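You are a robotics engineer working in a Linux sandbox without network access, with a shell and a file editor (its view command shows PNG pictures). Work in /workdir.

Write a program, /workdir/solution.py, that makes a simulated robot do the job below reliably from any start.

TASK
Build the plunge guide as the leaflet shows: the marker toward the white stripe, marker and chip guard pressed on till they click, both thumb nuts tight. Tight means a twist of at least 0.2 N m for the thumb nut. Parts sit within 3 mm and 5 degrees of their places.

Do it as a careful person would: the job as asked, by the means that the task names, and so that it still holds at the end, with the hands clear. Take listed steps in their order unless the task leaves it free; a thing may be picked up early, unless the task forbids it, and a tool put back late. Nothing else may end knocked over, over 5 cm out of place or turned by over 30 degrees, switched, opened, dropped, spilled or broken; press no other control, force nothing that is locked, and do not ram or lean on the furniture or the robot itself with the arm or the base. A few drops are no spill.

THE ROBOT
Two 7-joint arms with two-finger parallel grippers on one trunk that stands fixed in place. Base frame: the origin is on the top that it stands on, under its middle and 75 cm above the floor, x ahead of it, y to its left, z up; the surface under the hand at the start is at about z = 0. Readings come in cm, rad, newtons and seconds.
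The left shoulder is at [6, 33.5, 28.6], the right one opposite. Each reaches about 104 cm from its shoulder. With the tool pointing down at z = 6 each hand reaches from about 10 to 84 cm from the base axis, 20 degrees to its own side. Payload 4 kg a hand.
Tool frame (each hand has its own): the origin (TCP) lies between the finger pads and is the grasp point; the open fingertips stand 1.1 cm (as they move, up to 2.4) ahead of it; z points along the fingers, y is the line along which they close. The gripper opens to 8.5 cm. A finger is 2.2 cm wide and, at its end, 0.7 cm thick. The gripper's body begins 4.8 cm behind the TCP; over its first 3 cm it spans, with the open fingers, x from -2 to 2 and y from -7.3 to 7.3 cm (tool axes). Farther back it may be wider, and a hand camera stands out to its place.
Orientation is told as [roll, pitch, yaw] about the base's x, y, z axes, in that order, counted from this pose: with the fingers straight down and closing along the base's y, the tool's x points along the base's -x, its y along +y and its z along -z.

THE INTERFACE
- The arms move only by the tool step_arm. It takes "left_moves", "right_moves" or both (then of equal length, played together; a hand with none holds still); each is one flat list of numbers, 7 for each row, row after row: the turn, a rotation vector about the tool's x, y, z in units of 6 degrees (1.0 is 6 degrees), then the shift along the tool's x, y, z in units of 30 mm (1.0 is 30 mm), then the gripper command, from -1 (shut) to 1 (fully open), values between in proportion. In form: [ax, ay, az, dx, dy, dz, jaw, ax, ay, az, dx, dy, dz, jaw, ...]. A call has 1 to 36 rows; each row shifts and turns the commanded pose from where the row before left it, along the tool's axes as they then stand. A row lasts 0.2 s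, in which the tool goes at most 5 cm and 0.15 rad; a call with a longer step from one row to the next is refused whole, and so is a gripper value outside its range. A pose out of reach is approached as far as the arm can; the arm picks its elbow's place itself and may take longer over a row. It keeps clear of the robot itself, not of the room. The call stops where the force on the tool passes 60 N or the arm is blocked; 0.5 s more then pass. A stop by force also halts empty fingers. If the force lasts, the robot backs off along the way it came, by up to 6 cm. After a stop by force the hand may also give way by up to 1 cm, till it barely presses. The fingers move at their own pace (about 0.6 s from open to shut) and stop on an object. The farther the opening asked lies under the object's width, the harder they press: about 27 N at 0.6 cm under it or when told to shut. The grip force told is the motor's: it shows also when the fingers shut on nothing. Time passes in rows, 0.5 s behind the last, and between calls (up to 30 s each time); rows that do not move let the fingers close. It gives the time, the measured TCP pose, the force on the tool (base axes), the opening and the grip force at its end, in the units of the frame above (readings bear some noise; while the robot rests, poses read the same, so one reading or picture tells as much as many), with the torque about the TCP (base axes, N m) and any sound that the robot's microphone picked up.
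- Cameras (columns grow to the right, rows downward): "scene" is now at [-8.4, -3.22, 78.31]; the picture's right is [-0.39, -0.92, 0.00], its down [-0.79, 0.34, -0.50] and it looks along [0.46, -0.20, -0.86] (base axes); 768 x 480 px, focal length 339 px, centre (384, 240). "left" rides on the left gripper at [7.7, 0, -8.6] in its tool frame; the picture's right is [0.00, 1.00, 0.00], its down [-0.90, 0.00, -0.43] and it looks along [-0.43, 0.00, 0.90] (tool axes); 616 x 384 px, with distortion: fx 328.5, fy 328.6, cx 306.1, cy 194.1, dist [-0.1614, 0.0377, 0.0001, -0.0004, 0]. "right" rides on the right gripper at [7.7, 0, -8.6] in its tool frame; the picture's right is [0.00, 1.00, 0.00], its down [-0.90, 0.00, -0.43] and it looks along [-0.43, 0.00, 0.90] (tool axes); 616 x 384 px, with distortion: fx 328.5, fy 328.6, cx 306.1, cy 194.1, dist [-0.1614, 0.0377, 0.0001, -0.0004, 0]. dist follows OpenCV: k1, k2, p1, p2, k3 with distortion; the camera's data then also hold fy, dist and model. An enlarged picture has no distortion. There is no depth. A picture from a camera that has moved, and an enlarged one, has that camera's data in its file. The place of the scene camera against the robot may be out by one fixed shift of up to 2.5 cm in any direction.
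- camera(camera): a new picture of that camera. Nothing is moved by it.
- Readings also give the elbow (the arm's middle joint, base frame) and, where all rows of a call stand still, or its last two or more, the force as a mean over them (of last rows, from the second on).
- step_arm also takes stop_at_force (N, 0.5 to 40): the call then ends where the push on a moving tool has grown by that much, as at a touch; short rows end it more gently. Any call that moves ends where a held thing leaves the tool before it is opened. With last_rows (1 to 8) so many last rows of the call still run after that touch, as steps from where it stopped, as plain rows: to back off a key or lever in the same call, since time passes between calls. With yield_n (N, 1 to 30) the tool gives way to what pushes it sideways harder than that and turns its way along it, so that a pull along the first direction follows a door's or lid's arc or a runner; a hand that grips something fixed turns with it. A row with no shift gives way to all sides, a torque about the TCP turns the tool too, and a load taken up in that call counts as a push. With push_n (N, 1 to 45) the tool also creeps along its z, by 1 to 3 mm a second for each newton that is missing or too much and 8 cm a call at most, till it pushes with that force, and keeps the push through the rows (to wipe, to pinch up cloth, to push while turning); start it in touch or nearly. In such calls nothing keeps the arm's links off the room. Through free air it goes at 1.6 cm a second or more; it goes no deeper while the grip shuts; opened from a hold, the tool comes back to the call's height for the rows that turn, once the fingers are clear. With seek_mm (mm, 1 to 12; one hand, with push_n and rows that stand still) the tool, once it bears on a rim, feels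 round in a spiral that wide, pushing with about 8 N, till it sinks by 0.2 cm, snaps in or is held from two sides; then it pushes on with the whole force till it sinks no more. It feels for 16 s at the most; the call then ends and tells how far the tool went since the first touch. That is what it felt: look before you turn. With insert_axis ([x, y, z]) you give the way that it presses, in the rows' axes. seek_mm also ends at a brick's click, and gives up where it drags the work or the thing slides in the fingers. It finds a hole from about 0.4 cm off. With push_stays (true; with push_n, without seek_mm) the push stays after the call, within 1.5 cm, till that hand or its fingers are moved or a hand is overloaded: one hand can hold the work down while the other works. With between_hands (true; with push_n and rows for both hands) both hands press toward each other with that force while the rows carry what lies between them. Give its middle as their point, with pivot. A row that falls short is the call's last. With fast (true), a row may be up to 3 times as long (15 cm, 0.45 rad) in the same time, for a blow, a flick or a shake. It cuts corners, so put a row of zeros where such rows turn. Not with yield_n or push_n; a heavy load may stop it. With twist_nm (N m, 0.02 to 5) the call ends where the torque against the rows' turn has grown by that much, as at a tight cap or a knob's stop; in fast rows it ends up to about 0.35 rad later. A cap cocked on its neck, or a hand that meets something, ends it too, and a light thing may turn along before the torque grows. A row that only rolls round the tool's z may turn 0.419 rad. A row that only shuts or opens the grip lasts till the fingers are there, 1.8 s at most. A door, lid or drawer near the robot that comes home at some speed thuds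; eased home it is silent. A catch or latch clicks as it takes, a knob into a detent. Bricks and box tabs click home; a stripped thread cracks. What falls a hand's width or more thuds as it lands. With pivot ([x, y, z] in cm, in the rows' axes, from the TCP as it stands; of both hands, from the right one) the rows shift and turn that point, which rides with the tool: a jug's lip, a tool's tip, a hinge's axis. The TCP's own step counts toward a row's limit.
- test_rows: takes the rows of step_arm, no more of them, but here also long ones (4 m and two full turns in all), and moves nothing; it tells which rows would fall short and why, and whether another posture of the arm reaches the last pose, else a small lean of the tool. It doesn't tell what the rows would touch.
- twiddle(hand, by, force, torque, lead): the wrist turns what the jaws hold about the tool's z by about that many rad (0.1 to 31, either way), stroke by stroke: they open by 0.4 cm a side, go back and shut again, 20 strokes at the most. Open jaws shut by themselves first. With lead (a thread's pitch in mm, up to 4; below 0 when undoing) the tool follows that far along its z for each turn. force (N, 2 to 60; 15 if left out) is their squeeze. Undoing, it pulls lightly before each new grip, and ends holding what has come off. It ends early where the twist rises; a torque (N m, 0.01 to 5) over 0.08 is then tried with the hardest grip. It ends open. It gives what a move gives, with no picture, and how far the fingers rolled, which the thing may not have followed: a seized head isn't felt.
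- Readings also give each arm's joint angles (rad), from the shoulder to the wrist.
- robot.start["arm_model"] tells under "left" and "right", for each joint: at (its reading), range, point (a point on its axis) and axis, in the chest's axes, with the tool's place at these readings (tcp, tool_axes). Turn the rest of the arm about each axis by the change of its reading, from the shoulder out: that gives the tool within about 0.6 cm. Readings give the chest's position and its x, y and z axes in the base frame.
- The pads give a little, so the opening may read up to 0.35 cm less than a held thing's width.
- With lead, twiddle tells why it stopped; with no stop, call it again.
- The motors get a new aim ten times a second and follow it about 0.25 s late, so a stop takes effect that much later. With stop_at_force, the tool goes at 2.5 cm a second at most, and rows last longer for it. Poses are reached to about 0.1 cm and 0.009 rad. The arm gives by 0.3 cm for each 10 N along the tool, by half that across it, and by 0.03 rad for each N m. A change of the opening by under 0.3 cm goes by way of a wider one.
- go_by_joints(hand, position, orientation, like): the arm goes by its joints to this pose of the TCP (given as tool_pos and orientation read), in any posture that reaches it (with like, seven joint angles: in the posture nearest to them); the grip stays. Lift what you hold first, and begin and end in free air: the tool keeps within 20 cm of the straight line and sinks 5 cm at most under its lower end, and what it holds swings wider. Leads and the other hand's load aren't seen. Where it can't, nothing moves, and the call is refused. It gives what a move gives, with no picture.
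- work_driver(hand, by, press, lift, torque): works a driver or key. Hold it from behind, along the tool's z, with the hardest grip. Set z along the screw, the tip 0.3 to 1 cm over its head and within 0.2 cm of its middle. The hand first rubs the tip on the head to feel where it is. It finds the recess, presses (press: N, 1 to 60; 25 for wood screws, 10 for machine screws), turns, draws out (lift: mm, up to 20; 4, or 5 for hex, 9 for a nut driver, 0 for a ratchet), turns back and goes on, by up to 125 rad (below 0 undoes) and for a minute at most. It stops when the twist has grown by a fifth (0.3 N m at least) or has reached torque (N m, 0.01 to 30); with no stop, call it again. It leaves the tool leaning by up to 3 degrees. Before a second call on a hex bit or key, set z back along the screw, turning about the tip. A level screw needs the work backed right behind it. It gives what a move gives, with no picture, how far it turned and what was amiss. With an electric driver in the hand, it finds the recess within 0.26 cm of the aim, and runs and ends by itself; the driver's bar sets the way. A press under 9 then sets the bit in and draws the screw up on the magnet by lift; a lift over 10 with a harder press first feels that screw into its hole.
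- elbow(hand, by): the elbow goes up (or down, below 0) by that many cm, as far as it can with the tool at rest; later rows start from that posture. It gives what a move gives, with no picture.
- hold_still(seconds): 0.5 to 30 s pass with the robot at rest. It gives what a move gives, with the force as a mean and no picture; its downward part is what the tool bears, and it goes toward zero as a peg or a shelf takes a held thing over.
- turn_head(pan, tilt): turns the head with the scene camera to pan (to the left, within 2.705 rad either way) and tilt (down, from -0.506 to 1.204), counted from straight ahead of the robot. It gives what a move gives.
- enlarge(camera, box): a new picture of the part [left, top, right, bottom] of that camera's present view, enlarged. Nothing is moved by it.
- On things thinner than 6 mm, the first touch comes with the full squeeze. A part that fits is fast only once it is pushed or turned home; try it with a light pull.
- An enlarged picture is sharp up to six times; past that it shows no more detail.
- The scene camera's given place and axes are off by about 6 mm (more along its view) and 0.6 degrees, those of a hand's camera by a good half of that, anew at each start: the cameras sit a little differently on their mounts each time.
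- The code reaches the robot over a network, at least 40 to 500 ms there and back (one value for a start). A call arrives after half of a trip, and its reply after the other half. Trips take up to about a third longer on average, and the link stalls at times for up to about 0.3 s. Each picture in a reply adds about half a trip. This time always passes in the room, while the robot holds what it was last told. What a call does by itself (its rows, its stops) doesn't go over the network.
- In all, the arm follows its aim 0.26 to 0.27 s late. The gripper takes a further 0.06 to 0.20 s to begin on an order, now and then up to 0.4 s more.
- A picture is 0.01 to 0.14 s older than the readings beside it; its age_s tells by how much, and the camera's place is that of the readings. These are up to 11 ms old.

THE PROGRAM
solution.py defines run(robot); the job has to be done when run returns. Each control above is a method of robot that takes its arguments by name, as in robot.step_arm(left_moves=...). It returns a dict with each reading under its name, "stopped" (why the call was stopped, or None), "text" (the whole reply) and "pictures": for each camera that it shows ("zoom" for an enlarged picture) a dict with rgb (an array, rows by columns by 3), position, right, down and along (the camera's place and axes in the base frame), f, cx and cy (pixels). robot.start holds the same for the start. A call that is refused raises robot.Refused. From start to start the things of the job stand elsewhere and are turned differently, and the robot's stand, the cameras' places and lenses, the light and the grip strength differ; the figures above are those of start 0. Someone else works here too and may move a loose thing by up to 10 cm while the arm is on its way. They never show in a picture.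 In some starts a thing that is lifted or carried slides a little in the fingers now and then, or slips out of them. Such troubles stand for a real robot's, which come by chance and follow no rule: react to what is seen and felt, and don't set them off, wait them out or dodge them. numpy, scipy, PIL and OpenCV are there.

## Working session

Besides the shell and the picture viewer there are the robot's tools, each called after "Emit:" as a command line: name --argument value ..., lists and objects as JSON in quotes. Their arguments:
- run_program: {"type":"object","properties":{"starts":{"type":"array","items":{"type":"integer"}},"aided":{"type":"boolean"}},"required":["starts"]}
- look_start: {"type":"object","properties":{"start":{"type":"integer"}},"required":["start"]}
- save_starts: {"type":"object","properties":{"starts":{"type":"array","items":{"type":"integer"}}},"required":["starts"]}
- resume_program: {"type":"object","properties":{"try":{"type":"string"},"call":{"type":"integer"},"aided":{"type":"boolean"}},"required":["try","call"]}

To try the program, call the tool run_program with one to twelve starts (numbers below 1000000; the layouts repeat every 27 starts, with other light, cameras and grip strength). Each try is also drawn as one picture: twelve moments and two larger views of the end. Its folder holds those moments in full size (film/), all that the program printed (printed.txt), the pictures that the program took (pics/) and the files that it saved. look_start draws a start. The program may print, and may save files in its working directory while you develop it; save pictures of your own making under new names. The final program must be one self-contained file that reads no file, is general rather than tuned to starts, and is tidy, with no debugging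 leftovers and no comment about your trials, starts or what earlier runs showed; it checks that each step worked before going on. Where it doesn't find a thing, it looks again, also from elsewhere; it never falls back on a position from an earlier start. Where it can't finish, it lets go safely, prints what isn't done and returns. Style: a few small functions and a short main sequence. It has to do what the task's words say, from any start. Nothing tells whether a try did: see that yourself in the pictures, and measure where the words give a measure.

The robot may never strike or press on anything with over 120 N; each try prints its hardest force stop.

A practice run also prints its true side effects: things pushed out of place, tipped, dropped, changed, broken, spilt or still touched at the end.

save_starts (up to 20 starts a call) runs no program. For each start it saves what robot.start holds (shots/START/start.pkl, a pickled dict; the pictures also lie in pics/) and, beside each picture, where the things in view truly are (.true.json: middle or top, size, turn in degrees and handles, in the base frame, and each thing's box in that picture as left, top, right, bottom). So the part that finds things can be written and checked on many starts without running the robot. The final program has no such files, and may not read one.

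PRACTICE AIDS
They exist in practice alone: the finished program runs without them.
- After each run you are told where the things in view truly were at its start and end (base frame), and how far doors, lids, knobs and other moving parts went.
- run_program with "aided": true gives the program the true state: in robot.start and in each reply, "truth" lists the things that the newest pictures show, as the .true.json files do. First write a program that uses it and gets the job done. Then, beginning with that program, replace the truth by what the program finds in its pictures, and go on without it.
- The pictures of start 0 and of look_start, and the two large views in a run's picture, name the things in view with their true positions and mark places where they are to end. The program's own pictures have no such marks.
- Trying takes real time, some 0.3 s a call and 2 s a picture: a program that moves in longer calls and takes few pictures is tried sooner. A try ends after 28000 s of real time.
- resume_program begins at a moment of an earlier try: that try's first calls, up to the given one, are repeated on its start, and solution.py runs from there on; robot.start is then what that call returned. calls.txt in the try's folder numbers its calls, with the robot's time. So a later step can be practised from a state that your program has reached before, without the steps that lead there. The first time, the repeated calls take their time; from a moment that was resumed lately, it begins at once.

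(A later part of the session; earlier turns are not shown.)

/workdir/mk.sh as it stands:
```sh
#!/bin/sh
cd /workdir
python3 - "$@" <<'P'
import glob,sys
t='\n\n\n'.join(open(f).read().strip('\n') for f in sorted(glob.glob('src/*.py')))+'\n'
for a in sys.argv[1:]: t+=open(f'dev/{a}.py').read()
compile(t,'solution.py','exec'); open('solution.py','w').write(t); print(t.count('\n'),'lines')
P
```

```bash
cd /workdir && cat src/f_bench.py src/g_plans.py
```

```text
# ---------------------------------------------------------------- finding things

VIEWS = ((9, 22), (3, 33), (14, 17), (-2, 20), (12, 36))


def around(view):
    """A pose of the tool and some level with it, the nearest first."""
    shifts = pose(yaw=yaw_of(view)) @ poses((-16, -8, 0, 8, 16), (-9, 0, 9))
    return [pose(*shift) @ view for shift in sorted(shifts[:, :3, 3], key=norm)]


class Bench:
    """The two hands and all that is known of the things on the table."""

    def __init__(self, robot):
        self.hands = [Hand(robot, "left", 1), Hand(robot, "right", -1)]
        self.base, self.leaflet, self.stand, self.rest = Part("base"), Part("leaflet"), Part("stand"), Part("rest")
        self.parts, self.middle = parts_in_order(), None
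        self.spindle = next(part for part in self.parts if part.name == "spindle")

    def solids(self, *but):
        things = [self.base, self.leaflet, self.stand, self.rest, *self.parts]
        return MAST + FEET + [solid for thing in things if thing.at is not None and thing not in but
                              for solid in thing.solids()]

    def seat(self, part):
        return self.base.at @ pose(*part.seat)

    def seated(self, part):
        return upright(part.at) and norm((part.at - self.seat(part))[:3, 3] / (0.5, 0.5, 1.3)) < 1

    def other(self, hand):
        return self.hands[hand is self.hands[0]]

    def walls(self):
        """The job is laid out in a corner of the room."""
        return [] if self.middle is None else moved(pose(*self.middle), WALLS)

    def obstacles(self, hand, *but, parked=False):
        other = self.other(hand)
        posture = joints_for(other.sign, self.parking(other)) if parked else other.joints
        return TABLE + self.walls() + self.solids(hand.load, *but) + arm_solids(other.sign, posture, 5 * parked)

    def go(self, hand, goal):
        hand.travel(goal, self.obstacles(hand))

    def parking(self, hand):
        """High up at the hand's own side, but not far past the things on the table."""
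        aside = 33 if self.middle is None else np.clip(hand.sign * self.middle[1] + 40, 33, 50)
        return pose(40, hand.sign * aside, 50, np.pi) @ DOWN

    def park(self, hand):
        if apart(hand.at, self.parking(hand)) > 2:
            self.go(hand, self.parking(hand))

    def face(self, hand, thing, near):
        """Takes a hand to a pose close to another, from which its camera sees much of a thing."""
        solids, balls, edges = self.obstacles(hand), hand.balls(), thing.kind.edges[::2]

        def cost(view):
            hiding = self.solids(hand.load) + (hand.load.solids(view @ hand.held) if hand.load else [])
            seen = len(hand.imagine(view).shown(edges, thing.at, hiding)) / len(edges)
            return strain(hand.sign, [view], balls, solids) + 0.04 * apart(view, near) - 5 * seen

        self.go(hand, min(around(near), key=cost))

    def examine(self, hand, thing, guess, span=0.6):
        """Fits a thing that stands near a guess in an enlarged picture."""
        return locate(hand.look_at(thing.solids(guess), span + 0.3), thing, [guess], span, self.solids(thing))

    def examine_fallen(self, hand, thing, guess):
        return locate_fallen(hand.look_at(thing.solids(guess), 1.8), thing, guess, self.solids(thing))

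    def confirm(self, hand, thing, guess, span=0.6):
        """Makes a thing's place exact; tells whether it lies the way that was thought."""
        frame, share = self.examine(hand, thing, guess, span)
        if thing.dropped:
            found, better = self.examine_fallen(hand, thing, guess)
            if better > max(share + 0.05, FAIR):
                thing.at = found
                return False
        if share < FAIR:
            thing.mirages.append(guess)
            raise Trouble(f"the {thing.name} isn't where it was")
        thing.at = frame
        return True

    def hints(self, thing):
        """Where a thing may well be."""
        if thing is self.base:
            return [] if thing.at is None else [thing.at]
        stand = [raised(self.stand.at, thing.kind.lies)] if thing is self.spindle and self.stand.at is not None else []
        return stand + ([self.seat(thing)] if thing.dropped else [])

    def search(self, thing, pictures, areas):
        """Looks for a thing in wide pictures of hands that still stand where they took them."""
        for guess, picture in product(self.hints(thing), pictures):
            frame, share = self.examine(picture.hand, thing, guess)
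            if share > SURE:
                thing.at = frame
                return True
        others, best, tried = self.solids(thing), FAIR, []
        found = sorted(((score, frame, picture.hand) for picture, rest, area in product(pictures, thing.rests, areas)
                        for score, frame in candidates(picture, thing.kind, rest, area, others)),
                       key=lambda candidate: -candidate[0])
        for score, guess, hand in found:
            if best > SURE or len(tried) == 6:
                break
            middle = level(guess, thing.kind.height / 2)
            if not thing.dropped:
                frame, share = self.examine(hand, thing, guess)
            elif thing.kind.bar or not any(hand is by and apart(middle, at) < 1 for by, at in tried):
                frame, share = self.examine_fallen(hand, thing, guess)
            else:
                continue
            tried.append((hand, middle))
            share -= 0.12 * sum(apart(frame, mirage) < 1.5 for mirage in thing.mirages)
            if share > best and np.mean(distances(apply(frame, thing.kind.body), others).min(0) < -0.1) < 0.1:
                thing.at, best = frame, share
        return best > FAIR

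    def overlook(self, middle):
        """Takes both hands to one place after another, and yields their wide pictures."""
        for ahead, aside in VIEWS:
            goals = [pose(max(middle[0] + ahead, 24), middle[1] + hand.sign * aside, 42, np.pi, 0.2) @ DOWN
                     for hand in self.hands]
            pictures = []
            for hand, goal in sorted(zip(self.hands, goals), key=lambda pair: pair[0].sign * (pair[0].at - pair[1])[1, 3]):
                solids = TABLE + self.walls() + self.solids()
                with suppress(Trouble):
                    self.go(hand, min(around(goal), key=lambda view: strain(hand.sign, [view], hand.balls(), solids) > 3))
                    pictures.append(hand.look())
            yield pictures

    def find_base(self):
        for pictures in self.overlook((22, 0)):
            if self.search(self.base, pictures, [(pose(20), (45, 45))]):
                self.base.at = pose(*self.base.at[:2, 3], yaw=yaw_of(self.base.at))
                return pictures
        raise Trouble("the base wasn't found")

    def find_leaflet(self, pictures):
        x, y = self.base.at[:2, 3]
        frames = poses(np.arange(x + 12, x + 45, 0.8), np.arange(y - 26, y + 26, 0.8), np.radians(np.arange(-124, -55, 3)))
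        for stride, blur, keep in ((5, 3.0, 1500), (1, 2.0, 1)):
            scores = sum(picture.agreement(self.leaflet.kind.edges[::stride], frames, blur) for picture in pictures)
            frames = frames[np.argsort(scores)[-keep:]]
        self.leaflet.at = frames[0]

    def find_parts(self):
        """Makes sure of the base, and looks for every part whose place isn't known."""
        if self.base.at is None:
            self.find_base()
        if self.spindle.at is None and not self.spindle.done:
            self.stand.at = None
        wanted = [self.stand] + sorted((part for part in self.parts if not part.done),
                                       key=lambda part: (part.kind.colour == "grey", -part.kind.width))
        base_seen = False
        for pictures in chain(self.overlook(self.middle), self.retrace(wanted)):
            base_seen = base_seen or self.search(self.base, pictures, [(self.base.at, (14, 14))])
            table, plate = (pose(*self.middle), (52, 52)), (raised(self.base.at, PLATE), (8.5, 5.5))
            for part in wanted if base_seen else ():
                if part.at is None:
                    self.search(part, pictures, [table] + [plate] * part.dropped)
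                if part.name == "bridge" and part.at is not None and self.rest.at is None:
                    self.rest.at = raised(part.at, -part.kind.lies)
            if base_seen and all(part.at is not None for part in wanted):
                return
        for part in wanted[1:]:
            if part.at is None:
                part.lose()

    def circle(self, hand, frame):
        """Takes a hand to views of a place from above, with the wrist turned three ways; yields at each."""
        self.park(self.other(hand))
        balls, solids = hand.balls(), self.obstacles(hand)
        views = [(tilt, frame @ pose(z=9, yaw=yaw) @ DOWN @ pose(pitch=tilt) @ pose(z=-21))
                 for tilt in (0, 0.25, -0.25, 0.5, -0.5) for yaw in np.arange(18) * np.pi / 9]
        views = [(strain(hand.sign, [view], balls, solids) + abs(tilt), view) for tilt, view in views]
        views = [(cost, joints_for(hand.sign, view)[6], view) for cost, view in views if cost < np.inf]
        for wrist in (-1.5, 0, 1.5) if views else ():
            with suppress(Trouble):
                self.go(hand, min(views, key=lambda view: view[0] + (view[1] - wrist) ** 2)[2])
                yield

    def retrace(self, parts):
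        """Wide pictures from round the places where parts got lost, as long as those are missing."""
        for part, hand in product(parts, self.hands):
            with suppress(Trouble):
                for _ in self.circle(hand, pose(*part.last[:2, 3])) if part.at is None and part.last is not None else ():
                    yield [hand.look()]

    def calibrate(self, hand):
        """Finds how a hand's camera sits on its mount: so that all its views put the base in one place."""
        points = self.base.kind.edges[::9, :3]

        def misses(values):
            truly = apply(self.base.at @ pose(*values[6:8], yaw=values[8]), points)
            off = [apply(given @ pose(*values[:6]) @ local, points) - truly for given, local in seen]
            return np.r_[np.ravel(off) / 0.05, values[:3] / 0.4, values[3:6] / 0.006]

        for _ in range(3):
            pictures = [hand.look_at(self.base.solids(), 1.5) for _ in self.circle(hand, self.base.at)]
            for span in (1.2, 0.6):
                fits = [(*locate(picture, self.base, [self.base.at], span, self.solids(self.base)), picture) for picture in pictures]
                least = max([SURE] + [share - 0.15 for _, share, _ in fits])
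                seen = [(picture.given, inv(picture.camera) @ frame) for frame, share, picture in fits if share > least]
                if seen:
                    values = least_squares(misses, np.zeros(9)).x
                    hand.mount, self.base.at = pose(*values[:6]), self.base.at @ pose(*values[6:8], yaw=values[8])
            if len(seen) >= 2 and np.abs(misses(values)).max() < 6:
                hand.calibrated = True
                return self.park(hand)
            self.find_base()
        raise Trouble(f"the {hand.side} camera didn't get to see the base well")

    def survey(self):
        for hand in self.hands:
            hand.move(raised(hand.at, max(44 - hand.at[2, 3], 0)))
        for hand in sorted(self.hands, key=lambda hand: -abs(hand.at[1, 3])):
            self.park(hand)
        self.find_leaflet(self.find_base())
        self.middle = self.base.at[:2, 3]
        for hand in self.hands:
            self.calibrate(hand)
        self.find_parts()
# ---------------------------------------------------------------- choosing a hold

SLIGHT, STEEP = (0, 0.17, -0.17, 0.35, -0.35), (0.52, -0.52, 0.7, -0.7, 0.87, -0.87, 1.05, -1.05)
TAKING, LEAVING = 1.2, 0.9      # how much wider than a part the fingers open


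@dataclass
class Plan:
    """Which hand takes a part and how, and where on the table it sets it down if it can't fit it with that hold."""
    cost: float = np.inf
    hand: Hand = None
    hold: np.ndarray = None
    spot: np.ndarray = None


def breadth(kind, hold):
    """How wide a part is between the fingers: it is held by its sides, or else by its ends or askew."""
    askew = abs(hold[2, 1]) + abs(hold[0, 1]) * kind.bar
    return kind.width if askew < 0.01 else np.ptp(corners(kind.solids) @ hold[:3, 1])


def upright_holds(kind, tilts, end):
    """Poses of the tool in the frame of a part that stands upright."""
    for offset, tilt, side in product((0,) if end is None else kind.handles, tilts, (0, np.pi) if kind.turns else (0,)):
        height = kind.tips + 0.9 * np.cos(tilt) + 1.1 * abs(np.sin(tilt))
        yield pose(offset, z=height, yaw=side) @ DOWN @ pose(pitch=tilt) @ pose(z=0.9 - tip_reach(kind.width))


def fallen_holds(kind, tilts, start, end):
    """The same for a fallen part, with the fingertips clear of the table at its start and its end."""
    pitch, ways = np.pi if start[2, 2] < -0.5 else LYING, list(product(kind.grips, (0, np.pi)))
    if pitch == LYING and kind.height < 6:
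        ways += product([kind.height / 2], (np.pi / 2, -np.pi / 2))
    for tilt, (grip, side) in product(tilts, ways):
        hold = pose(z=grip, pitch=-pitch) @ pose(yaw=side) @ DOWN @ pose(pitch=tilt) @ pose(z=0.9)
        width = breadth(kind, hold)
        tips = np.array(list(product((-1.1, 1.1), np.multiply((-0.5, 0.5), width + TAKING + 1.4), [0])))
        for rest in (kind.grounded(frame) for frame in (start, end) if frame is not None):
            hold = inv(rest) @ raised(rest @ hold, max(0.25 - apply(rest @ hold, tips)[:, 2].min(), 0))
        if apply(inv(hold), np.array([(0, 0, grip - 0.4), (0, 0, grip + 0.4)]))[:, 2].min() < 0:
            yield hold @ pose(z=-tip_reach(width))


def makeshift_holds(kind, start):
    """Holds that only get a part out of a tight place: askew, off the middle of the pads, or high up."""
    rest = kind.grounded(start)
    turns = np.arange(24) * np.pi / 12 if kind.swivel(start) else (0, np.pi / 24)
    top = corners(moved(rest, kind.solids[:1] if kind.bar else kind.solids))[:, 2].max()
    tips, shifts = ({max(top - 1.3, 0.2)}, kind.handles) if kind.bar else ({0.3, np.clip(top - 0.7, 0.3, PLATE + 0.25)}, (0, 0.6, -0.6))
    for turn, tilt, shift, height in product(turns, (0, 0.3, 0.6, -0.3, -0.6), shifts, tips):
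        place = pose(*level(rest, kind.height / 2)[:2, 3], height + 1.1 * abs(np.sin(tilt)), yaw_of(rest) + turn)
        hold = inv(rest) @ place @ pose(shift) @ DOWN @ pose(pitch=tilt)
        if breadth(kind, hold) < 7:
            yield hold @ pose(z=-tip_reach(breadth(kind, hold)))


def slant_at(part, frame):
    """How a part is to drift as it is lifted, to get out from under the bracket of the mast."""
    overhead = corners(part.solids(frame)) * (1, 1, 0) + (0, 0, 10)
    return unit(frame[:2, 3]) * (distances(overhead, MAST).min() < 1.5)


def doubt(hand, tool):
    """What speaks against a pose much like one in which a hand has failed."""
    alike = sum(apart(tool, miss) < 2.2 and norm(turn_between(tool, miss)) < 0.25 for miss in hand.misses)
    return 6 * alike if alike < 2 else np.inf


def best_turn(bench, hand, part, frame, hold, opening, heights):
    """Of the turns in which a part looks the same at a place, the easiest for a hand, and its strain."""
    solids, balls = bench.obstacles(hand, part, parked=True), hand_balls(breadth(part.kind, hold) + opening)
    turns = part.kind.turns or np.arange(1 if part.kind.swivel(frame) else 24) * np.pi / 12
    frames, slant = [frame @ pose(yaw=turn) for turn in turns], slant_at(part, frame)
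    costs = [strain(hand.sign, [withdrawn(frame @ hold, height, slant) for height in heights], balls, solids)
             + doubt(hand, frame @ hold) for frame in frames]
    return min(costs), frames[np.argmin(costs)]


def best_take(bench, hand, part, hold, frame):
    return best_turn(bench, hand, part, frame, hold, TAKING, (0, 4, 9))


def best_put(bench, hand, part, hold):
    """The same for a part's place, and how high over it the part is let go. Screwing takes room for the elbow."""
    if part.name == "thumb nut" and distances(shoulder(hand.sign)[None], bench.walls()).min() < 20:
        return np.inf, None, None
    options = [(*best_turn(bench, hand, part, bench.seat(part), hold, LEAVING, (drop, drop + 4, part.entry + 4)), drop)
               for drop in part.drops]
    return min(options, key=lambda option: option[0] + option[2])


def best_plan(bench, part, start, holds, spots=((None, 0),)):
    """The easiest way to take a part from a start to its place, or to one of some spots on the table with their costs."""
    best, end = Plan(), spots[0][0] if spots and spots[0][0] is not None else pose()
    for hold, hand in product(holds if spots else (), bench.hands):
        lean = np.arccos(min(1, -(start @ hold)[2, 2], -(end @ hold)[2, 2]))
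        cost = 8 * lean + overhang(part.kind, hold) ** 2 + 2 * part.tried.count(hand) if lean < 1.2 else np.inf
        if cost < best.cost:
            cost += best_take(bench, hand, part, hold, start)[0]
        for spot, more in spots:
            if cost + more < best.cost:
                more += (best_put(bench, hand, part, hold) if spot is None else best_take(bench, hand, part, hold, spot))[0]
                best = min(best, Plan(cost + more, hand, hold, spot), key=lambda way: way.cost)
    return best


def proper_plan(bench, part, start, tilts, spots=((None, 0),)):
    end = spots[0][0] if spots else None
    holds = upright_holds(part.kind, tilts, end) if start[2, 2] > 0.75 else fallen_holds(part.kind, tilts, start, end)
    return best_plan(bench, part, start, holds, spots)


def free_spots(bench, part, rest):
    """Poses on the table with much room round them, and what speaks against each."""
    (x, y), found = bench.middle, []
    yaws = np.arange(8 if part.kind.swivel(rest) else 1) * np.pi / 4
    spots = poses(np.arange(16, x + 24, 2), np.arange(y - 32, y + 33, 2), yaws) @ rest
    points = apply(spots, np.vstack([corners(part.kind.solids[:2])[::3], part.kind.body[::2]]))
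    gaps = distances(points.reshape(-1, 3), bench.solids(part)).min(0).reshape(len(spots), -1).min(1)
    remote = norm(spots[:, :2, 3] - (30, 0), axis=1) + norm(spots[:, :2, 3] - part.at[:2, 3], axis=1) / 2
    costs = np.where(gaps > 2, np.maximum(7 - gaps, 0) + 0.05 * remote, np.inf)
    while len(found) < 10 + 4 * len(yaws) and costs.min() < np.inf:
        spot = spots[costs.argmin()]
        found.append((spot, costs.min()))
        costs[norm(spots[:, :2, 3] - spot[:2, 3], axis=1) + 4 * norm(spots[:, :2, 1] - spot[:2, 1], axis=1) < 7] = np.inf
    return found


def stop_plan(bench, part, rest, tilts):
    """The way to set a part down on a free spot, from which it can go on: if upright to its place, if lying to upright."""
    def onward(spot):
        goal = None if upright(spot) or part is bench.spindle else pose(*spot[:2, 3])
        return proper_plan(bench, part, spot, tilts, [(goal, 0)]).cost

    spots = [(spot, cost + onward(spot)) for spot, cost in free_spots(bench, part, rest)]
    return proper_plan(bench, part, part.at, SLIGHT + STEEP, spots)


def shift_plan(bench, part):
    """The way to get a part onto a free spot just as it lies; a bar is rolled on the way, so that it settles upright."""
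    rest = inv(level(part.at, part.kind.height / 2)) @ part.at
    rest = part.kind.resting(0.66 * rest[2, 1]) if part.kind.bar else part.kind.grounded(rest)
    return best_plan(bench, part, part.at, makeshift_holds(part.kind, part.at), free_spots(bench, part, rest))


def cramped(bench, spot):
    """Whether, with the base on a spot, no hand has the room to turn a nut on one of its posts."""
    trial, hold = copy(bench), next(upright_holds(KINDS["thumb nut"], (0,), None))
    trial.base = replace(bench.base, at=spot)
    return any(min(best_put(trial, hand, nut, hold)[0] for hand in bench.hands) > 3 for nut in bench.parts[-2:])


def base_plans(bench, base):
    """The way to set the base down in the open. The fingers close on a post along the base, so that it can't swing."""
    holds = [pose(x, z=13.2, yaw=side) @ DOWN for x, side in product(POSTS, (np.pi / 2, -np.pi / 2))]
    spots = [(spot, cost) for spot, cost in free_spots(bench, base, pose())
             if norm(turn_between(base.at, spot)) < 0.5 and not cramped(bench, spot)]
    yield best_plan(bench, base, base.at, holds, spots)


def plans(bench, part):
    """A nearly upright hold; else a stop on the table for a new hold; else a steep hold; else any hold."""
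    slight, steep = ((0,), ()) if part.name == "thumb nut" else (SLIGHT, STEEP)
    if upright(part.at):
        yield proper_plan(bench, part, part.at, slight)
    if part is not bench.spindle and part.at[2, 2] > -0.5:
        yield stop_plan(bench, part, pose(), slight)
    if upright(part.at) or part is bench.spindle:
        yield proper_plan(bench, part, part.at, slight + steep)
    if not upright(part.at) and part.kind.grips:
        yield stop_plan(bench, part, part.kind.resting(part.kind.falls[0]), STEEP)
    if part.dropped:
        yield shift_plan(bench, part)


def plan(bench, part):
    for way in (base_plans if part is bench.base else plans)(bench, part):
        if way.cost < np.inf:
            return way
    raise Trouble(f"no hand can take the {part.name} to its place")
```

```bash
cd /workdir && cat src/h_steps.py; cat dev/wrap.py dev/quick.py
```

```text
# ---------------------------------------------------------------- handling a part

def pinch(hand):
    """The frame of the place where the pads press."""
    return hand.at @ pose(z=tip_reach(hand.width) - 0.9)


def see_load(hand, picture, guess):
    """Fits the load, which the fingers leave free to slide and to tip in one plane."""
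    part = hand.load
    return fit(picture, part.kind.edges, guess, pinch(hand), (0.2, 0.05, 0.2, 0.005, 0.05, 0.005), part.solids(guess))


def take(bench, hand, part, hold):
    frame, width = best_take(bench, hand, part, hold, part.at)[1], breadth(part.kind, hold)
    slant = slant_at(part, frame)
    hand.open(width + TAKING)
    hand.misses.append(frame @ hold)
    bench.go(hand, withdrawn(frame @ hold, 8, slant))
    try:
        if not bench.confirm(hand, part, frame):
            return
        frame, hand.slant = part.at, slant
        hand.move(withdrawn(frame @ hold, corners(part.solids())[:, 2].max() + 4 - (frame @ hold)[2, 3]))
        if not hand.feel(frame @ hold, 6, step=0.5):
            raise Trouble(f"the fingers don't get down to the {part.name}")
        hand.move(frame @ hold)
        hand.open(0)
        if not (width - 0.4 if width == part.kind.width else 0.7) < hand.width < width + 0.4:
            raise Trouble(f"the fingers missed the {part.name}")
        picture = hand.look_at(part.solids(), 1.0)
        part.at, share = locate(picture, part, [frame], 0.5, bench.solids(part))
        if share < FAIR:
            raise Trouble(f"the {part.name} isn't well in the fingers")
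    except Trouble:
        part.lose()
        raise
    hand.misses.pop()
    hand.load, hand.held, hand.grip, hand.origin = part, inv(hand.at) @ part.at, hand.width, part.at
    hand.seen = inv(picture.camera) @ see_load(hand, picture, part.at)[0]


def review_hold(hand):
    """Sees whether the load has slid or tipped in the fingers since the grasp."""
    part, picture = hand.load, hand.look_at(hand.load.solids(), 1.0)
    before = picture.camera @ hand.seen
    slides = np.array([pose(x, 0, z, pitch=pitch) for x in np.linspace(-0.5, 0.5, 11)
                       for z in np.linspace(-0.5, 0.9, 15) for pitch in np.linspace(-0.2, 0.2, 11)])
    slid = align(picture, part.kind.edges, before, about(pinch(hand), slides) @ before, 0.05, part.solids())[0]
    same, slid = see_load(hand, picture, before), see_load(hand, picture, slid)
    frame, share = slid if slid[1] > same[1] + 0.05 else same
    shifts = picture.pixels(apply(frame, part.kind.body)) - picture.pixels(apply(before, part.kind.body))
    if share > FAIR and norm(shifts, axis=1).max() > 0.06 * picture.scale(frame[:3, 3]):
        hand.held, hand.seen = hand.held @ inv(before) @ frame, inv(picture.camera) @ frame
        part.at = hand.at @ hand.held


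def carry(hand, frame, height, force, step=0.25):
    """Moves the load slowly to a height over a pose; tells whether it got there without meeting this force."""
    return hand.feel(raised(frame, height) @ inv(hand.held), force, step)


def line_up(hand, seat, heights):
    """Eases the load through some heights over its way in, till it stands straight over that."""
    for step, height in enumerate((*heights, *[0.3] * 5)):
        off = (hand.load.at - seat)[:2, 3]
        if step >= len(heights) and norm(off) < 0.06:
            break
        carry(hand, pose(*0.4 * off) @ seat, hand.load.entry + height, 6, step=0.5)


def let_go(hand):
    hand.open(hand.width + LEAVING)
    hand.rise()
    if hand.at[2, 3] < 21:
        hand.move(raised(hand.at, 22 - hand.at[2, 3]))


def set_down(bench, hand, spot):
    """Sets the load on the table. A bar that may hang down is laid over its far end, like a plank."""
    part = hand.load
    hand.rise()
    spot = best_take(bench, hand, part, inv(hand.held), spot)[1]
    lever, slant = overhang(part.kind, inv(hand.held)), slant_at(part, spot)
    if abs(lever) > 1 and not slant.any():
        arc = [spot @ pose(np.sign(lever) * along, z=up) @ inv(hand.held)
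               for along, up in (abs(lever) + 7.5) * np.array([(0.85, 1.1), (0.45, 0.87), (0.15, 0.55)])]
        bench.go(hand, arc[0])
        for tool in arc[1:]:
            hand.feel(tool, 10, step=0.5)
    else:
        bench.go(hand, withdrawn(spot @ inv(hand.held), 8, slant))
    review_hold(hand)
    if carry(hand, spot, 0.6, 10, step=0.5):
        carry(hand, spot, -0.8, 4, step=0.15)
    part.at, hand.slant = spot, slant
    let_go(hand)


def bring(bench, hand):
    """Brings the load to just over its way in. Gives its place and how high over that it is to be let go."""
    part = hand.load
    hand.rise()
    _, seat, drop = best_put(bench, hand, part, inv(hand.held))
    above, within = raised(seat, part.entry + 3) @ inv(hand.held), inv(bench.base.at) @ seat
    bench.face(hand, bench.base, raised(above, max(26 - above[2, 3], 0)))
    bench.confirm(hand, bench.base, bench.base.at, 0.4)
    seat = bench.base.at @ within
    bench.go(hand, raised(seat, part.entry + 3) @ inv(hand.held))
    review_hold(hand)
    line_up(hand, seat, (1.4, 0.9, 0.5))
    return seat, drop


def sink(hand, seat, drop):
    """Lowers the load; tells whether it got down to a height over its place."""
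    part = hand.load
    stages = [(part.entry - 3, 10, 0.25), (drop + 0.6, 10, 0.5)] * (part.entry > 4)
    for stage in (*stages, (drop - 0.2, 10 if stages else 6, 0.2)):
        if not carry(hand, seat, *stage):
            break
    return (part.at - seat)[2, 3] < drop + 0.4


def lower(hand, seat, drop):
    """Lowers the load to its place; if it catches, lines it up anew, and then feels for the way in."""
    if sink(hand, seat, drop):
        return True
    if (hand.load.at - seat)[2, 3] > hand.load.entry - 1:
        line_up(hand, seat, (0.6,))
    if not sink(hand, seat, drop):
        hand.press(12, seek_mm=3)
    return (hand.load.at - seat)[2, 3] < drop + 0.4


def click_on(hand, seat, drop):
    hand.clicked = False
    carry(hand, seat, drop - 0.2, 10, step=0.2)
    if not hand.clicked and (hand.load.at - seat)[2, 3] > drop + 0.4:
        hand.press(12, seek_mm=3)
    for force in (8, 14, 20):
        if not hand.clicked:
            hand.press(force)
    return hand.clicked


def screw_on(hand, seat, drop):
    carry(hand, seat, drop + 0.3, 3, step=0.15)
    hand.press(5)
    hand.press(5, roll=np.clip(JOINT_LIMITS[6] - 0.2 - hand.joints[6], 0, 1.6))
    hand.load = None
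    for _ in range(6):
        reply = hand.read(hand.robot.twiddle(hand=hand.side, by=31, lead=1.25, torque=0.3))
        if reply["stopped"]:
            break
    return "torque asked for" in (reply["stopped"] or "")


FASTENING = {"chip guard": click_on, "marker": click_on, "thumb nut": screw_on}


def put(bench, hand):
    part = hand.load
    for attempt in range(3):
        if attempt == 0 and bench.seated(part):
            seat, drop = pose(*bench.seat(part)[:3, 3], yaw_of(part.at)), 0
        else:
            seat, drop = bring(bench, hand)
        part.fast = FASTENING.get(part.name, lower)(hand, seat, drop)
        if part.fast:
            part.at = seat
            return let_go(hand)
        if not hand.load:
            part.lose()
            break
    raise Trouble(f"the {part.name} doesn't go home")


def inspect(bench, hand, part):
    """Looks whether a part sits in its place; from then on it counts as a piece of the base."""
    seat = part.at = bench.seat(part)
    for turn in (0, 0.8, -1.6):
        bench.face(hand, part, about(seat, pose(yaw=turn)) @ hand.at)
        frame, share = fit(hand.look_at(part.solids()), KINDS[part.name].edges, seat, seat, (0.1, 0.1, 0.3, 0, 0, 0),
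                           bench.solids(), 0.3)
        if share > FAIR and apart(frame, seat) < 0.45:
            bench.base.kind.solids = bench.base.kind.solids + part.solids(pose(*part.seat))
            part.at, part.done = None, True
            return
    part.lose()
    raise Trouble(f"the {part.name} isn't seen in its place")


def advance(bench, part):
    """Takes a part to its place, or a step nearer to that."""
    if part.at is None:
        raise Trouble(f"the {part.name} wasn't found")
    if bench.seated(part) and (part.fast or part.name not in FASTENING):
        return inspect(bench, min(bench.hands, key=lambda hand: apart(hand.at, part.at)), part)
    way = plan(bench, part)
    part.tried.append(way.hand)
    bench.park(bench.other(way.hand))
    take(bench, way.hand, part, way.hold)
    if not way.hand.load:
        return
    if way.spot is None:
        put(bench, way.hand)
        return inspect(bench, way.hand, part)
    set_down(bench, way.hand, way.spot)
    if part.dropped and part.kind.bar:
        part.lose()
        bench.find_parts()


def release(bench):
    """Puts back what a hand still holds, and takes the hands up."""
    for hand in bench.hands:
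        for _ in range(2):
            with suppress(Trouble):
                if hand.load:
                    set_down(bench, hand, hand.origin)
        with suppress(Trouble):
            if hand.load:
                hand.feel(raised(hand.at, -hand.at[2, 3]), 4, step=0.5)
                hand.load.lose()
            if hand.load or hand.at[2, 3] < 24:
                let_go(hand)


def make_room(bench):
    """Sets the base down in the open if it stands too near the robot."""
    for _ in range(4):
        if not cramped(bench, bench.base.at):
            break
        with suppress(Trouble):
            way = plan(bench, bench.base)
            bench.park(bench.other(way.hand))
            take(bench, way.hand, bench.base, way.hold)
            set_down(bench, way.hand, way.spot)
        release(bench)
        bench.find_parts()


def install(bench, part):
    for _ in range(14):
        try:
            advance(bench, part)
        except Trouble as trouble:
            print(f"trouble: {trouble}")
            release(bench)
            bench.find_parts()
        if part.done:
            return
    raise Trouble(f"the {part.name} can't be fitted")


def run(robot):
    bench = Bench(robot)
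    try:
        bench.survey()
        make_room(bench)
        for part in bench.parts:
            install(bench, part)
    except (Trouble, robot.Refused) as trouble:
        release(bench)
        print(f"{trouble}; not done:", ", ".join(part.name for part in bench.parts if not part.done))
    for hand in bench.hands:
        with suppress(Trouble):
            bench.park(hand)


# ======== development wrapper
import pickle, time, traceback, sys
_log = open('log.txt', 'w'); _D = dict(pics=[], fits=[], calls=[]); _truth = {}; _t0 = time.time(); _now = [0, 0]
np.set_printoptions(precision=3, suppress=True, linewidth=200)
def note(*a): print(f'[{_now[0]} {_now[1]:.0f}s]', *a, file=_log, flush=True)
_NM = {'plunge guide base':'base','green spring':'spring','guide carriage':'carriage','flanged bearing':'bearing','drill spindle':'spindle','guide bridge':'bridge','tracking marker':'marker','spindle stand':'stand'}
class _Robot:
    def __init__(s, r): s.r = r; s.start = r.start; s.Refused = r.Refused
    def __getattr__(s, name):
        def call(**kw):
            _now[0] += 1
            try: r = getattr(s.r, name)(**kw)
            except s.Refused as e: note('REFUSED', name, e); _now[0] -= 1; raise
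            _now[1] = r.get('time_s', _now[1])
            if r.get('pictures'): _truth['now'] = r.get('truth')
            _D['calls'].append((name, {k: (len(v) // 7 if k.endswith('moves') else v) for k, v in kw.items()}, {k: v for k, v in r.items() if k != 'pictures'}))
            odd = [l for l in r['text'].split('\n') if not l.startswith(('left_', 'right_', 'time_s', 'chest', 'head pan', 'left joints', 'right joints', 'truth'))]
            if name not in ('camera', 'enlarge') and (r.get('stopped') or odd): note('  >', name, ' | '.join(odd).replace('the force on the tool changed by as much as was asked', 'F')[:400])
            return r
        return call
_init = Picture.__init__
def _pinit(s, data, hand):
    _init(s, data, hand); s.n = len(_D['pics']); s.truth = _truth.get('now')
    _D['pics'].append(dict(pic={**data, 'rgb': cv2.imencode('.png', data['rgb'])[1]}, side=hand.side, at=hand.at, width=hand.width, mount=hand.mount, truth=s.truth, call=_now[0]))
Picture.__init__ = _pinit
_fit = fit
def fit(picture, edges, guess, pivot, spread, solids, *a, **k):
    pictures = [picture]; T, share = _fit(picture, edges, guess, pivot, spread, solids, *a, **k)
    name = next((n for n, kind in KINDS.items() if np.array_equal(kind.edges, edges[:len(kind.edges)])), '?'); err = ''
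    c = [t for t in pictures[0].truth or [] if _NM.get(t['name'], t['name']) == name]
    if c:
        mid = apply(T, np.array((0, -1.6 * (name == 'carriage'), {"spring": 2.75}.get(name, KINDS[name].height / 2))))
        t = min(c, key=lambda t: norm(t['centre'] - mid)); err = f"true-off {(mid - t['centre']).round(2)} tilt {t['tilt']}"
        if KINDS[name].turns: err += f" yaw {(np.degrees(yaw_of(T)) - t['yaw'] + 180) % 360 - 180:.1f}"
    d = inv(guess) @ T
    note(f"  fit#{len(_D['fits'])} {name} {pictures[0].hand.side[0]} {share:.2f} at {T[:3,3].round(2)} p{np.degrees(np.arccos(np.clip(T[2,2],-1,1))):.0f} d {d[:3,3].round(2)} {np.degrees(turn_between(guess,T)).round(1)}", err)
    _D['fits'].append(dict(name=name, pics=[p.n for p in pictures], mount=pictures[0].hand.mount, guess=guess, pivot=pivot, edges=edges, spread=spread, solids=solids, a=a, k=k, T=T, share=share))
    return T, share
def _traced(owner, name, show=lambda *a, r=None: ''):
    f = owner[name] if isinstance(owner, dict) else getattr(owner, name)
    def g(*a, **k):
        label = ' '.join([name] + [x.name if isinstance(x, Part) else x.side for x in a if isinstance(x, (Part, Hand))])
        t = time.process_time()
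        try: r = f(*a, **k)
        except Trouble as e: note(label, 'TROUBLE', e); raise
        note(label, 'done', show(*a, r=r), f'cpu {time.process_time()-t:.1f}'); return r
    owner.__setitem__(name, g) if isinstance(owner, dict) else setattr(owner, name, g)
_traced(Bench, 'calibrate', lambda b, h, r: (h.mount[:3, 3].round(2), turn_between(pose(), h.mount).round(4)))
_traced(Bench, 'find_parts')
for _n in ('take', 'put', 'set_down', 'inspect'): _traced(globals(), _n, lambda b, h, *a, r: f'w {h.width} q {h.joints.round(1)}')
for _n in ('lower', 'click_on', 'screw_on'): _traced(globals(), _n, lambda h, seat, *a, r: f'{r} off {(h.at @ h.held - seat)[:3, 3].round(2)} {a}')
_traced(Hand, 'press', lambda h, f, *a, r: f'{f} z {h.at[2, 3]:.2f}')
_traced(globals(), 'plan', lambda *a, r: f'{r.hand.side} {np.degrees(np.arccos(-r.hold[2, 2])):.0f} cost {r.cost:.1f} via {r.spot if r.spot is None else r.spot[:3, 3]}')
FASTENING.update({k: globals()[v.__name__] for k, v in FASTENING.items()})
_review = review_hold
def review_hold(h):
    old = h.held; _review(h)
    if h.held is not old: note('SLID', (inv(old) @ h.held)[:3, 3].round(2), np.degrees(turn_between(old, h.held)).round(1))
_release = release
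def release(b): note('RELEASE', sys.exc_info()[1]); _release(b)
_run = run
def run(robot):
    try: _run(_Robot(robot))
    except Exception: note(traceback.format_exc()); print(traceback.format_exc()[-300:])
    finally: note('END real', round(time.time() - _t0), 'cpu', round(time.process_time())); pickle.dump(_D, open('log.pkl', 'wb'))


class _Quick:
    def __init__(s, r): s.r = r
    def __getattr__(s, n): return getattr(s.r, n)
    def twiddle(s, **k): return {**s.r.twiddle(**{**k, 'by': 4}), 'stopped': 'torque asked for'}
_screw = FASTENING["thumb nut"]
def _short(hand, seat, drop):
    part, r = hand.load, hand.robot; hand.robot = _Quick(r)
    try: ok = _screw(hand, seat, drop)
    finally: hand.robot = r
    part.seat = (*part.seat[:2], SHOULDER + 1.2 + 0.65)
    return ok
FASTENING["thumb nut"] = _short
```

```bash
cd /workdir && ./mk.sh wrap quick && cp -r src old/src_025
```

```text
1549 lines
```

Emit:
run_program --starts '[38,48,53,44,36,47,45,51]' --aided true

```text
start 38: the program ran to its end; ended at 1019 s after 556 calls; force stops 0; side effects: none; picture: runs/025_start38/film.png
truly, at the start (base frame, cm): plunge guide base middle [7.4, -17.6, 8.6], turned -94.0 degrees; drill bush middle [-3.8, -15.3, 1.4], turned -118.0 degrees; green spring middle [9.9, -0.6, 2.8], turned -115.0 degrees; green spring middle [19.5, 1.6, 2.8], turned -60.0 degrees; guide carriage middle [-5.3, -35.5, 1.5], turned -85.0 degrees; flanged bearing middle [-5.2, 9.2, 1.2], turned -65.0 degrees; drill spindle middle [13.2, 17.9, 7.8], turned -105.0 degrees; guide bridge middle [5.4, -50.9, 1.6], turned 0.0 degrees; chip guard middle [10.6, 7.6, 1.7], turned -55.0 degrees; tracking marker middle [0.7, -58.9, 1.7], turned -101.0 degrees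; thumb nut middle [17.3, -19.6, 0.9], turned -106.0 degrees; thumb nut middle [22.5, -27.4, 0.9], turned -79.0 degrees; leaflet middle [37.9, -29.9, 13.3], turned -87.0 degrees; spindle stand middle [13.2, 17.7, 3.0], turned -105.0 degrees
truly, at the end (base frame, cm): plunge guide base middle [29.9, 5.0, 8.6], turned -91.0 degrees; drill bush middle [29.9, 5.0, 1.8], turned -60.0 degrees; green spring middle [29.8, -0.6, 4.6], turned -58.0 degrees; green spring middle [30.0, 10.4, 4.6], turned -76.0 degrees; guide carriage middle [28.4, 5.0, 8.8], turned -91.0 degrees; flanged bearing middle [29.9, 5.0, 10.3], turned 41.0 degrees; drill spindle middle [29.9, 5.0, 9.7], turned -121.0 degrees; guide bridge middle [30.0, 5.0, 15.6], turned 89.0 degrees; chip guard middle [29.9, 5.0, 3.5], turned -72.0 degrees; tracking marker middle [26.0, 5.0, 10.2], turned 3.0 degrees; thumb nut middle [30.0, 10.5, 17.7], turned 5.0 degrees; thumb nut middle [29.9, -0.5, 17.7], turned 53.0 degrees
trouble: the fingers missed the chip guard
trouble: the right arm stopped in row 3 (right hand): the arm was blocked (arm near the robot's body); the commanded pose is now the measured one
trouble: the right arm stopped in row 3 (right hand): the arm was blocked (arm near the robot's body); the commanded pose is now the measured one

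start 48: the program ran to its end; ended at 908 s after 451 calls; force stops 0; side effects: none; picture: runs/025_start48/film.png
truly, at the start (base frame, cm): plunge guide base middle [24.2, 10.6, 8.6], turned -86.0 degrees; drill bush middle [13.7, 21.1, 1.4], turned -56.0 degrees; green spring middle [14.6, 16.0, 2.8], turned -69.0 degrees; green spring middle [36.8, 30.5, 2.8], turned -56.0 degrees; guide carriage middle [11.5, -0.1, 1.5], turned -79.0 degrees; flanged bearing middle [30.4, 35.6, 1.2], turned -57.0 degrees; drill spindle middle [40.0, 37.8, 7.8], turned -103.0 degrees; guide bridge middle [13.1, -19.5, 1.6], turned -32.0 degrees; chip guard middle [25.4, 27.6, 1.7], turned -67.0 degrees; tracking marker middle [30.0, -23.3, 1.7], turned -87.0 degrees; thumb nut middle [22.3, -9.1, 0.9], turned -113.0 degrees; thumb nut middle [29.2, -12.3, 0.9], turned -61.0 degrees; spindle stand middle [40.0, 37.7, 3.0], turned -103.0 degrees; leaflet middle [49.4, 0.0, 13.3], turned -107.0 degrees
truly, at the end (base frame, cm): plunge guide base middle [24.2, 10.6, 8.6], turned -86.0 degrees; drill bush middle [24.2, 10.6, 1.8], turned 154.0 degrees; green spring middle [24.6, 5.1, 4.6], turned -67.0 degrees; green spring middle [23.7, 16.0, 4.6], turned -121.0 degrees; guide carriage middle [22.6, 10.4, 8.8], turned -86.0 degrees; flanged bearing middle [24.2, 10.5, 10.3], turned -70.0 degrees; drill spindle middle [24.2, 10.5, 9.7], turned -144.0 degrees; guide bridge middle [24.2, 10.6, 15.6], turned -86.0 degrees; chip guard middle [24.2, 10.6, 3.5], turned -93.0 degrees; tracking marker middle [20.2, 10.3, 10.2], turned -82.0 degrees; thumb nut middle [24.6, 5.1, 17.7], turned -86.0 degrees; thumb nut middle [23.8, 16.0, 17.7], turned -106.0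 degrees
trouble: the drill bush slipped out
trouble: the thumb nut slipped out

start 53: the program ran to its end; ended at 685 s after 378 calls; force stops 0; side effects: none; picture: runs/025_start53/film.png
truly, at the start (base frame, cm): plunge guide base middle [23.0, 7.7, 8.6], turned -95.0 degrees; drill bush middle [12.5, 21.7, 1.4], turned -65.0 degrees; green spring middle [28.9, 23.5, 2.8], turned -65.0 degrees; green spring middle [26.7, 31.2, 2.8], turned -49.0 degrees; guide carriage middle [10.7, 1.8, 1.5], turned -89.0 degrees; flanged bearing middle [14.2, 34.8, 1.2], turned -71.0 degrees; drill spindle middle [27.3, 40.0, 7.8], turned -65.0 degrees; guide bridge middle [14.6, -17.3, 1.6], turned 33.0 degrees; chip guard middle [20.8, 24.5, 1.7], turned -62.0 degrees; tracking marker middle [15.5, -26.0, 1.7], turned -93.0 degrees; thumb nut middle [24.5, -8.6, 0.9], turned -93.0 degrees; thumb nut middle [29.9, -10.4, 0.9], turned -115.0 degrees; leaflet middle [50.3, 0.6, 13.3], turned -106.0 degrees; spindle stand middle [27.3, 40.0, 3.0], turned -65.0 degrees; bridge rest middle [14.6, -17.3, 0.5], turned 31.0 degrees
truly, at the end (base frame, cm): plunge guide base middle [23.0, 7.6, 8.6], turned -95.0 degrees; drill bush middle [23.0, 7.6, 1.8], turned -9.0 degrees; green spring middle [23.5, 13.2, 4.6], turned -61.0 degrees; green spring middle [22.5, 2.2, 4.6], turned -31.0 degrees; guide carriage middle [21.4, 7.8, 8.8], turned -95.0 degrees; flanged bearing middle [23.0, 7.6, 10.3], turned 10.0 degrees; drill spindle middle [23.0, 7.6, 9.7], turned -140.0 degrees; guide bridge middle [23.0, 7.6, 15.6], turned 85.0 degrees; chip guard middle [23.0, 7.6, 3.5], turned -97.0 degrees; tracking marker middle [19.0, 8.0, 10.2], turned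 115.0 degrees; thumb nut middle [22.5, 2.2, 17.7], turned -91.0 degrees; thumb nut middle [23.5, 13.1, 17.7], turned -110.0 degrees
trouble: the fingers missed the marker

start 44: the program ran to its end; ended at 972 s after 521 calls; force stops 0; side effects: none; picture: runs/025_start44/film.png
truly, at the start (base frame, cm): plunge guide base middle [26.7, 18.1, 8.6], turned -90.0 degrees; drill bush middle [14.3, 24.3, 1.4], turned -123.0 degrees; green spring middle [26.8, 31.4, 2.8], turned -98.0 degrees; green spring middle [20.0, 32.0, 2.8], turned -5.0 degrees; guide carriage middle [11.8, 2.7, 1.5], turned -97.0 degrees; flanged bearing middle [22.9, 50.9, 1.2], turned -69.0 degrees; drill spindle middle [35.1, 39.4, 7.8], turned -110.0 degrees; guide bridge middle [29.4, -12.9, 1.6], turned 1.0 degrees; chip guard middle [21.0, 43.6, 1.7], turned -71.0 degrees; tracking marker middle [26.3, -20.0, 1.7], turned -92.0 degrees; thumb nut middle [34.5, 1.1, 0.9], turned -101.0 degrees; thumb nut middle [40.0, -2.4, 0.9], turned -64.0 degrees; leaflet middle [54.5, 15.5, 13.3], turned -91.0 degrees; spindle stand middle [35.1, 39.3, 3.0], turned -110.0 degrees; bridge rest middle [29.4, -12.9, 0.5], turned -1.0 degrees
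truly, at the end (base frame, cm): plunge guide base middle [26.7, 18.1, 8.6], turned -90.0 degrees; drill bush middle [26.8, 18.2, 1.8], turned 88.0 degrees; green spring middle [26.7, 12.6, 4.6], turned -117.0 degrees; green spring middle [26.7, 23.6, 4.6], turned -13.0 degrees; guide carriage middle [25.2, 18.2, 8.8], turned -90.0 degrees; flanged bearing middle [26.8, 18.2, 10.3], turned -164.0 degrees; drill spindle middle [26.8, 18.2, 9.7], turned 180.0 degrees; guide bridge middle [26.7, 18.2, 15.6], turned -90.0 degrees; chip guard middle [26.7, 18.1, 3.5], turned 49.0 degrees; tracking marker middle [22.8, 18.2, 10.2], turned -16.0 degrees; thumb nut middle [26.7, 23.6, 17.7], turned -16.0 degrees; thumb nut middle [26.8, 12.6, 17.7], turned 23.0 degrees
trouble: the fingers missed the drill bush
trouble: the spring slipped out
trouble: the fingers missed the spring
trouble: the spring slipped out

start 36: the program ran to its end; ended at 696 s after 374 calls; force stops 0; side effects: none; picture: runs/025_start36/film.png
truly, at the start (base frame, cm): plunge guide base middle [20.0, 19.5, 8.6], turned -70.0 degrees; drill bush middle [19.7, 33.3, 1.4], turned -107.0 degrees; green spring middle [32.1, 24.4, 2.8], turned -60.0 degrees; green spring middle [28.6, 36.4, 2.8], turned -50.0 degrees; guide carriage middle [12.1, -2.7, 1.5], turned -78.0 degrees; flanged bearing middle [21.4, 50.0, 1.2], turned -101.0 degrees; drill spindle middle [30.6, 49.6, 7.8], turned -71.0 degrees; guide bridge middle [13.2, -16.2, 1.6], turned 4.0 degrees; chip guard middle [21.7, 39.9, 1.7], turned -67.0 degrees; tracking marker middle [25.7, -15.2, 1.7], turned -89.0 degrees; thumb nut middle [21.7, 2.2, 0.9], turned -59.0 degrees; thumb nut middle [32.1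, -2.0, 0.9], turned -52.0 degrees; spindle stand middle [30.7, 49.5, 3.0], turned -71.0 degrees; leaflet middle [52.0, 32.0, 13.3], turned -96.0 degrees
truly, at the end (base frame, cm): plunge guide base middle [20.0, 19.5, 8.6], turned -71.0 degrees; drill bush middle [20.0, 19.5, 1.8], turned -12.0 degrees; green spring middle [18.1, 24.7, 4.6], turned -88.0 degrees; green spring middle [21.8, 14.3, 4.6], turned -66.0 degrees; guide carriage middle [18.5, 19.0, 8.8], turned -71.0 degrees; flanged bearing middle [20.0, 19.5, 10.3], turned 174.0 degrees; drill spindle middle [20.0, 19.5, 9.7], turned -115.0 degrees; guide bridge middle [20.0, 19.5, 15.6], turned -71.0 degrees; chip guard middle [20.0, 19.5, 3.5], turned -107.0 degrees; tracking marker middle [16.2, 18.2, 10.2], turned -114.0 degrees; thumb nut middle [21.8, 14.3, 17.7], turned 35.0 degrees; thumb nut middle [18.2, 24.7, 17.7], turned -37.0 degrees

start 47: the program ran to its end; ended at 653 s after 346 calls; force stops 0; side effects: none; picture: runs/025_start47/film.png
truly, at the start (base frame, cm): plunge guide base middle [26.9, -10.1, 8.6], turned -84.0 degrees; drill bush middle [14.2, -0.6, 1.4], turned -122.0 degrees; green spring middle [19.7, 4.9, 2.8], turned -60.0 degrees; green spring middle [26.0, 12.1, 2.8], turned -41.0 degrees; guide carriage middle [9.3, -16.6, 1.5], turned -128.0 degrees; flanged bearing middle [9.2, 15.5, 1.2], turned -126.0 degrees; drill spindle middle [28.3, 22.7, 7.8], turned -101.0 degrees; guide bridge middle [19.9, -33.7, 1.6], turned 37.0 degrees; chip guard middle [16.3, 11.4, 1.7], turned -91.0 degrees; tracking marker middle [26.9, -51.8, 1.7], turned -58.0 degrees; thumb nut middle [31.1, -26.0, 0.9], turned -99.0 degrees; thumb nut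 middle [36.7, -35.7, 0.9], turned -112.0 degrees; leaflet middle [49.3, -6.2, 13.3], turned -103.0 degrees; bridge rest middle [19.9, -33.7, 0.5], turned 35.0 degrees; spindle stand middle [28.2, 22.6, 3.0], turned -101.0 degrees
truly, at the end (base frame, cm): plunge guide base middle [26.9, -10.1, 8.6], turned -84.0 degrees; drill bush middle [26.9, -10.0, 1.8], turned -131.0 degrees; green spring middle [26.4, -4.7, 4.6], turned -83.0 degrees; green spring middle [27.5, -15.6, 4.6], turned -75.0 degrees; guide carriage middle [25.4, -10.2, 8.8], turned -84.0 degrees; flanged bearing middle [27.0, -10.1, 10.3], turned -165.0 degrees; drill spindle middle [27.0, -10.1, 9.7], turned -157.0 degrees; guide bridge middle [26.9, -10.1, 15.6], turned 96.0 degrees; chip guard middle [26.9, -10.1, 3.5], turned -115.0 degrees; tracking marker middle [23.0, -10.5, 10.2], turned -7.0 degrees; thumb nut middle [26.4, -4.6, 17.7], turned 23.0 degrees; thumb nut middle [27.5, -15.5, 17.7], turned 29.0 degrees

start 45: the program ran to its end; ended at 672 s after 364 calls; force stops 0; side effects: none; picture: runs/025_start45/film.png
truly, at the start (base frame, cm): plunge guide base middle [23.0, 9.4, 8.6], turned -113.0 degrees; drill bush middle [11.5, 17.6, 1.4], turned -99.0 degrees; green spring middle [34.8, 16.0, 2.8], turned -95.0 degrees; green spring middle [35.4, 28.7, 2.8], turned -36.0 degrees; guide carriage middle [19.5, -12.5, 1.5], turned -101.0 degrees; flanged bearing middle [24.5, 43.5, 1.2], turned -115.0 degrees; drill spindle middle [33.8, 38.3, 7.8], turned -94.0 degrees; guide bridge middle [32.3, -28.1, 1.6], turned 21.0 degrees; chip guard middle [19.0, 34.5, 1.7], turned -98.0 degrees; tracking marker middle [10.1, -24.1, 1.7], turned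 -75.0 degrees; thumb nut middle [35.7, 0.0, 0.9], turned -66.0 degrees; thumb nut middle [30.9, -14.1, 0.9], turned -75.0 degrees; leaflet middle [53.5, 8.1, 13.3], turned -95.0 degrees; spindle stand middle [33.8, 38.2, 3.0], turned -94.0 degrees
truly, at the end (base frame, cm): plunge guide base middle [23.0, 9.4, 8.6], turned -113.0 degrees; drill bush middle [22.9, 9.4, 1.8], turned -152.0 degrees; green spring middle [20.8, 4.3, 4.6], turned -72.0 degrees; green spring middle [25.1, 14.5, 4.6], turned -42.0 degrees; guide carriage middle [21.5, 10.0, 8.8], turned -113.0 degrees; flanged bearing middle [22.9, 9.4, 10.3], turned 147.0 degrees; drill spindle middle [22.9, 9.4, 9.7], turned -160.0 degrees; guide bridge middle [22.9, 9.4, 15.6], turned 67.0 degrees; chip guard middle [23.0, 9.4, 3.5], turned 132.0 degrees; tracking marker middle [19.3, 10.9, 10.2], turned 52.0 degrees; thumb nut middle [25.1, 14.4, 17.7], turned 0.0 degrees; thumb nut middle [20.8, 4.3, 17.7], turned -88.0 degrees
trouble: the fingers missed the chip guard

start 51: the program ran to its end; ended at 762 s after 381 calls; force stops 0; side effects: none; picture: runs/025_start51/film.png
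truly, at the start (base frame, cm): plunge guide base middle [24.3, 10.4, 8.6], turned -93.0 degrees; drill bush middle [7.6, 15.0, 1.4], turned -96.0 degrees; green spring middle [31.8, 24.3, 2.8], turned -113.0 degrees; green spring middle [26.4, 29.2, 2.8], turned -35.0 degrees; guide carriage middle [22.6, -8.3, 1.5], turned -95.0 degrees; drill spindle middle [30.3, 42.5, 7.8], turned -88.0 degrees; guide bridge middle [30.4, -24.8, 1.6], turned -24.0 degrees; chip guard middle [15.8, 30.1, 1.7], turned -115.0 degrees; tracking marker middle [15.1, -30.8, 1.7], turned -78.0 degrees; thumb nut middle [30.0, -4.1, 0.9], turned -97.0 degrees; thumb nut middle [30.7, -12.1, 0.9], turned -85.0 degrees; leaflet middle [50.0, 15.2, 13.3], turned -76.0 degrees; spindle stand middle [30.3, 42.4, 3.0], turned -88.0 degrees; bridge rest middle [30.4, -24.8, 0.5], turned -26.0 degrees
truly, at the end (base frame, cm): plunge guide base middle [24.3, 10.4, 8.6], turned -93.0 degrees; green spring middle [24.0, 4.9, 4.6], turned -92.0 degrees; green spring middle [24.6, 15.8, 4.6], turned -29.0 degrees; guide carriage middle [22.7, 10.4, 8.8], turned -93.0 degrees; flanged bearing middle [24.3, 10.3, 10.3], turned -168.0 degrees; drill spindle middle [24.3, 10.3, 9.7], turned -153.0 degrees; guide bridge middle [24.3, 10.4, 15.6], turned 87.0 degrees; chip guard middle [24.3, 10.4, 3.5], turned -13.0 degrees; tracking marker middle [20.3, 10.6, 10.2], turned 129.0 degrees; thumb nut middle [24.0, 4.9, 17.7], turned -36.0 degrees; thumb nut middle [24.6, 15.9, 17.7], turned -77.0 degrees
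trouble: the fingers missed the bearing
```

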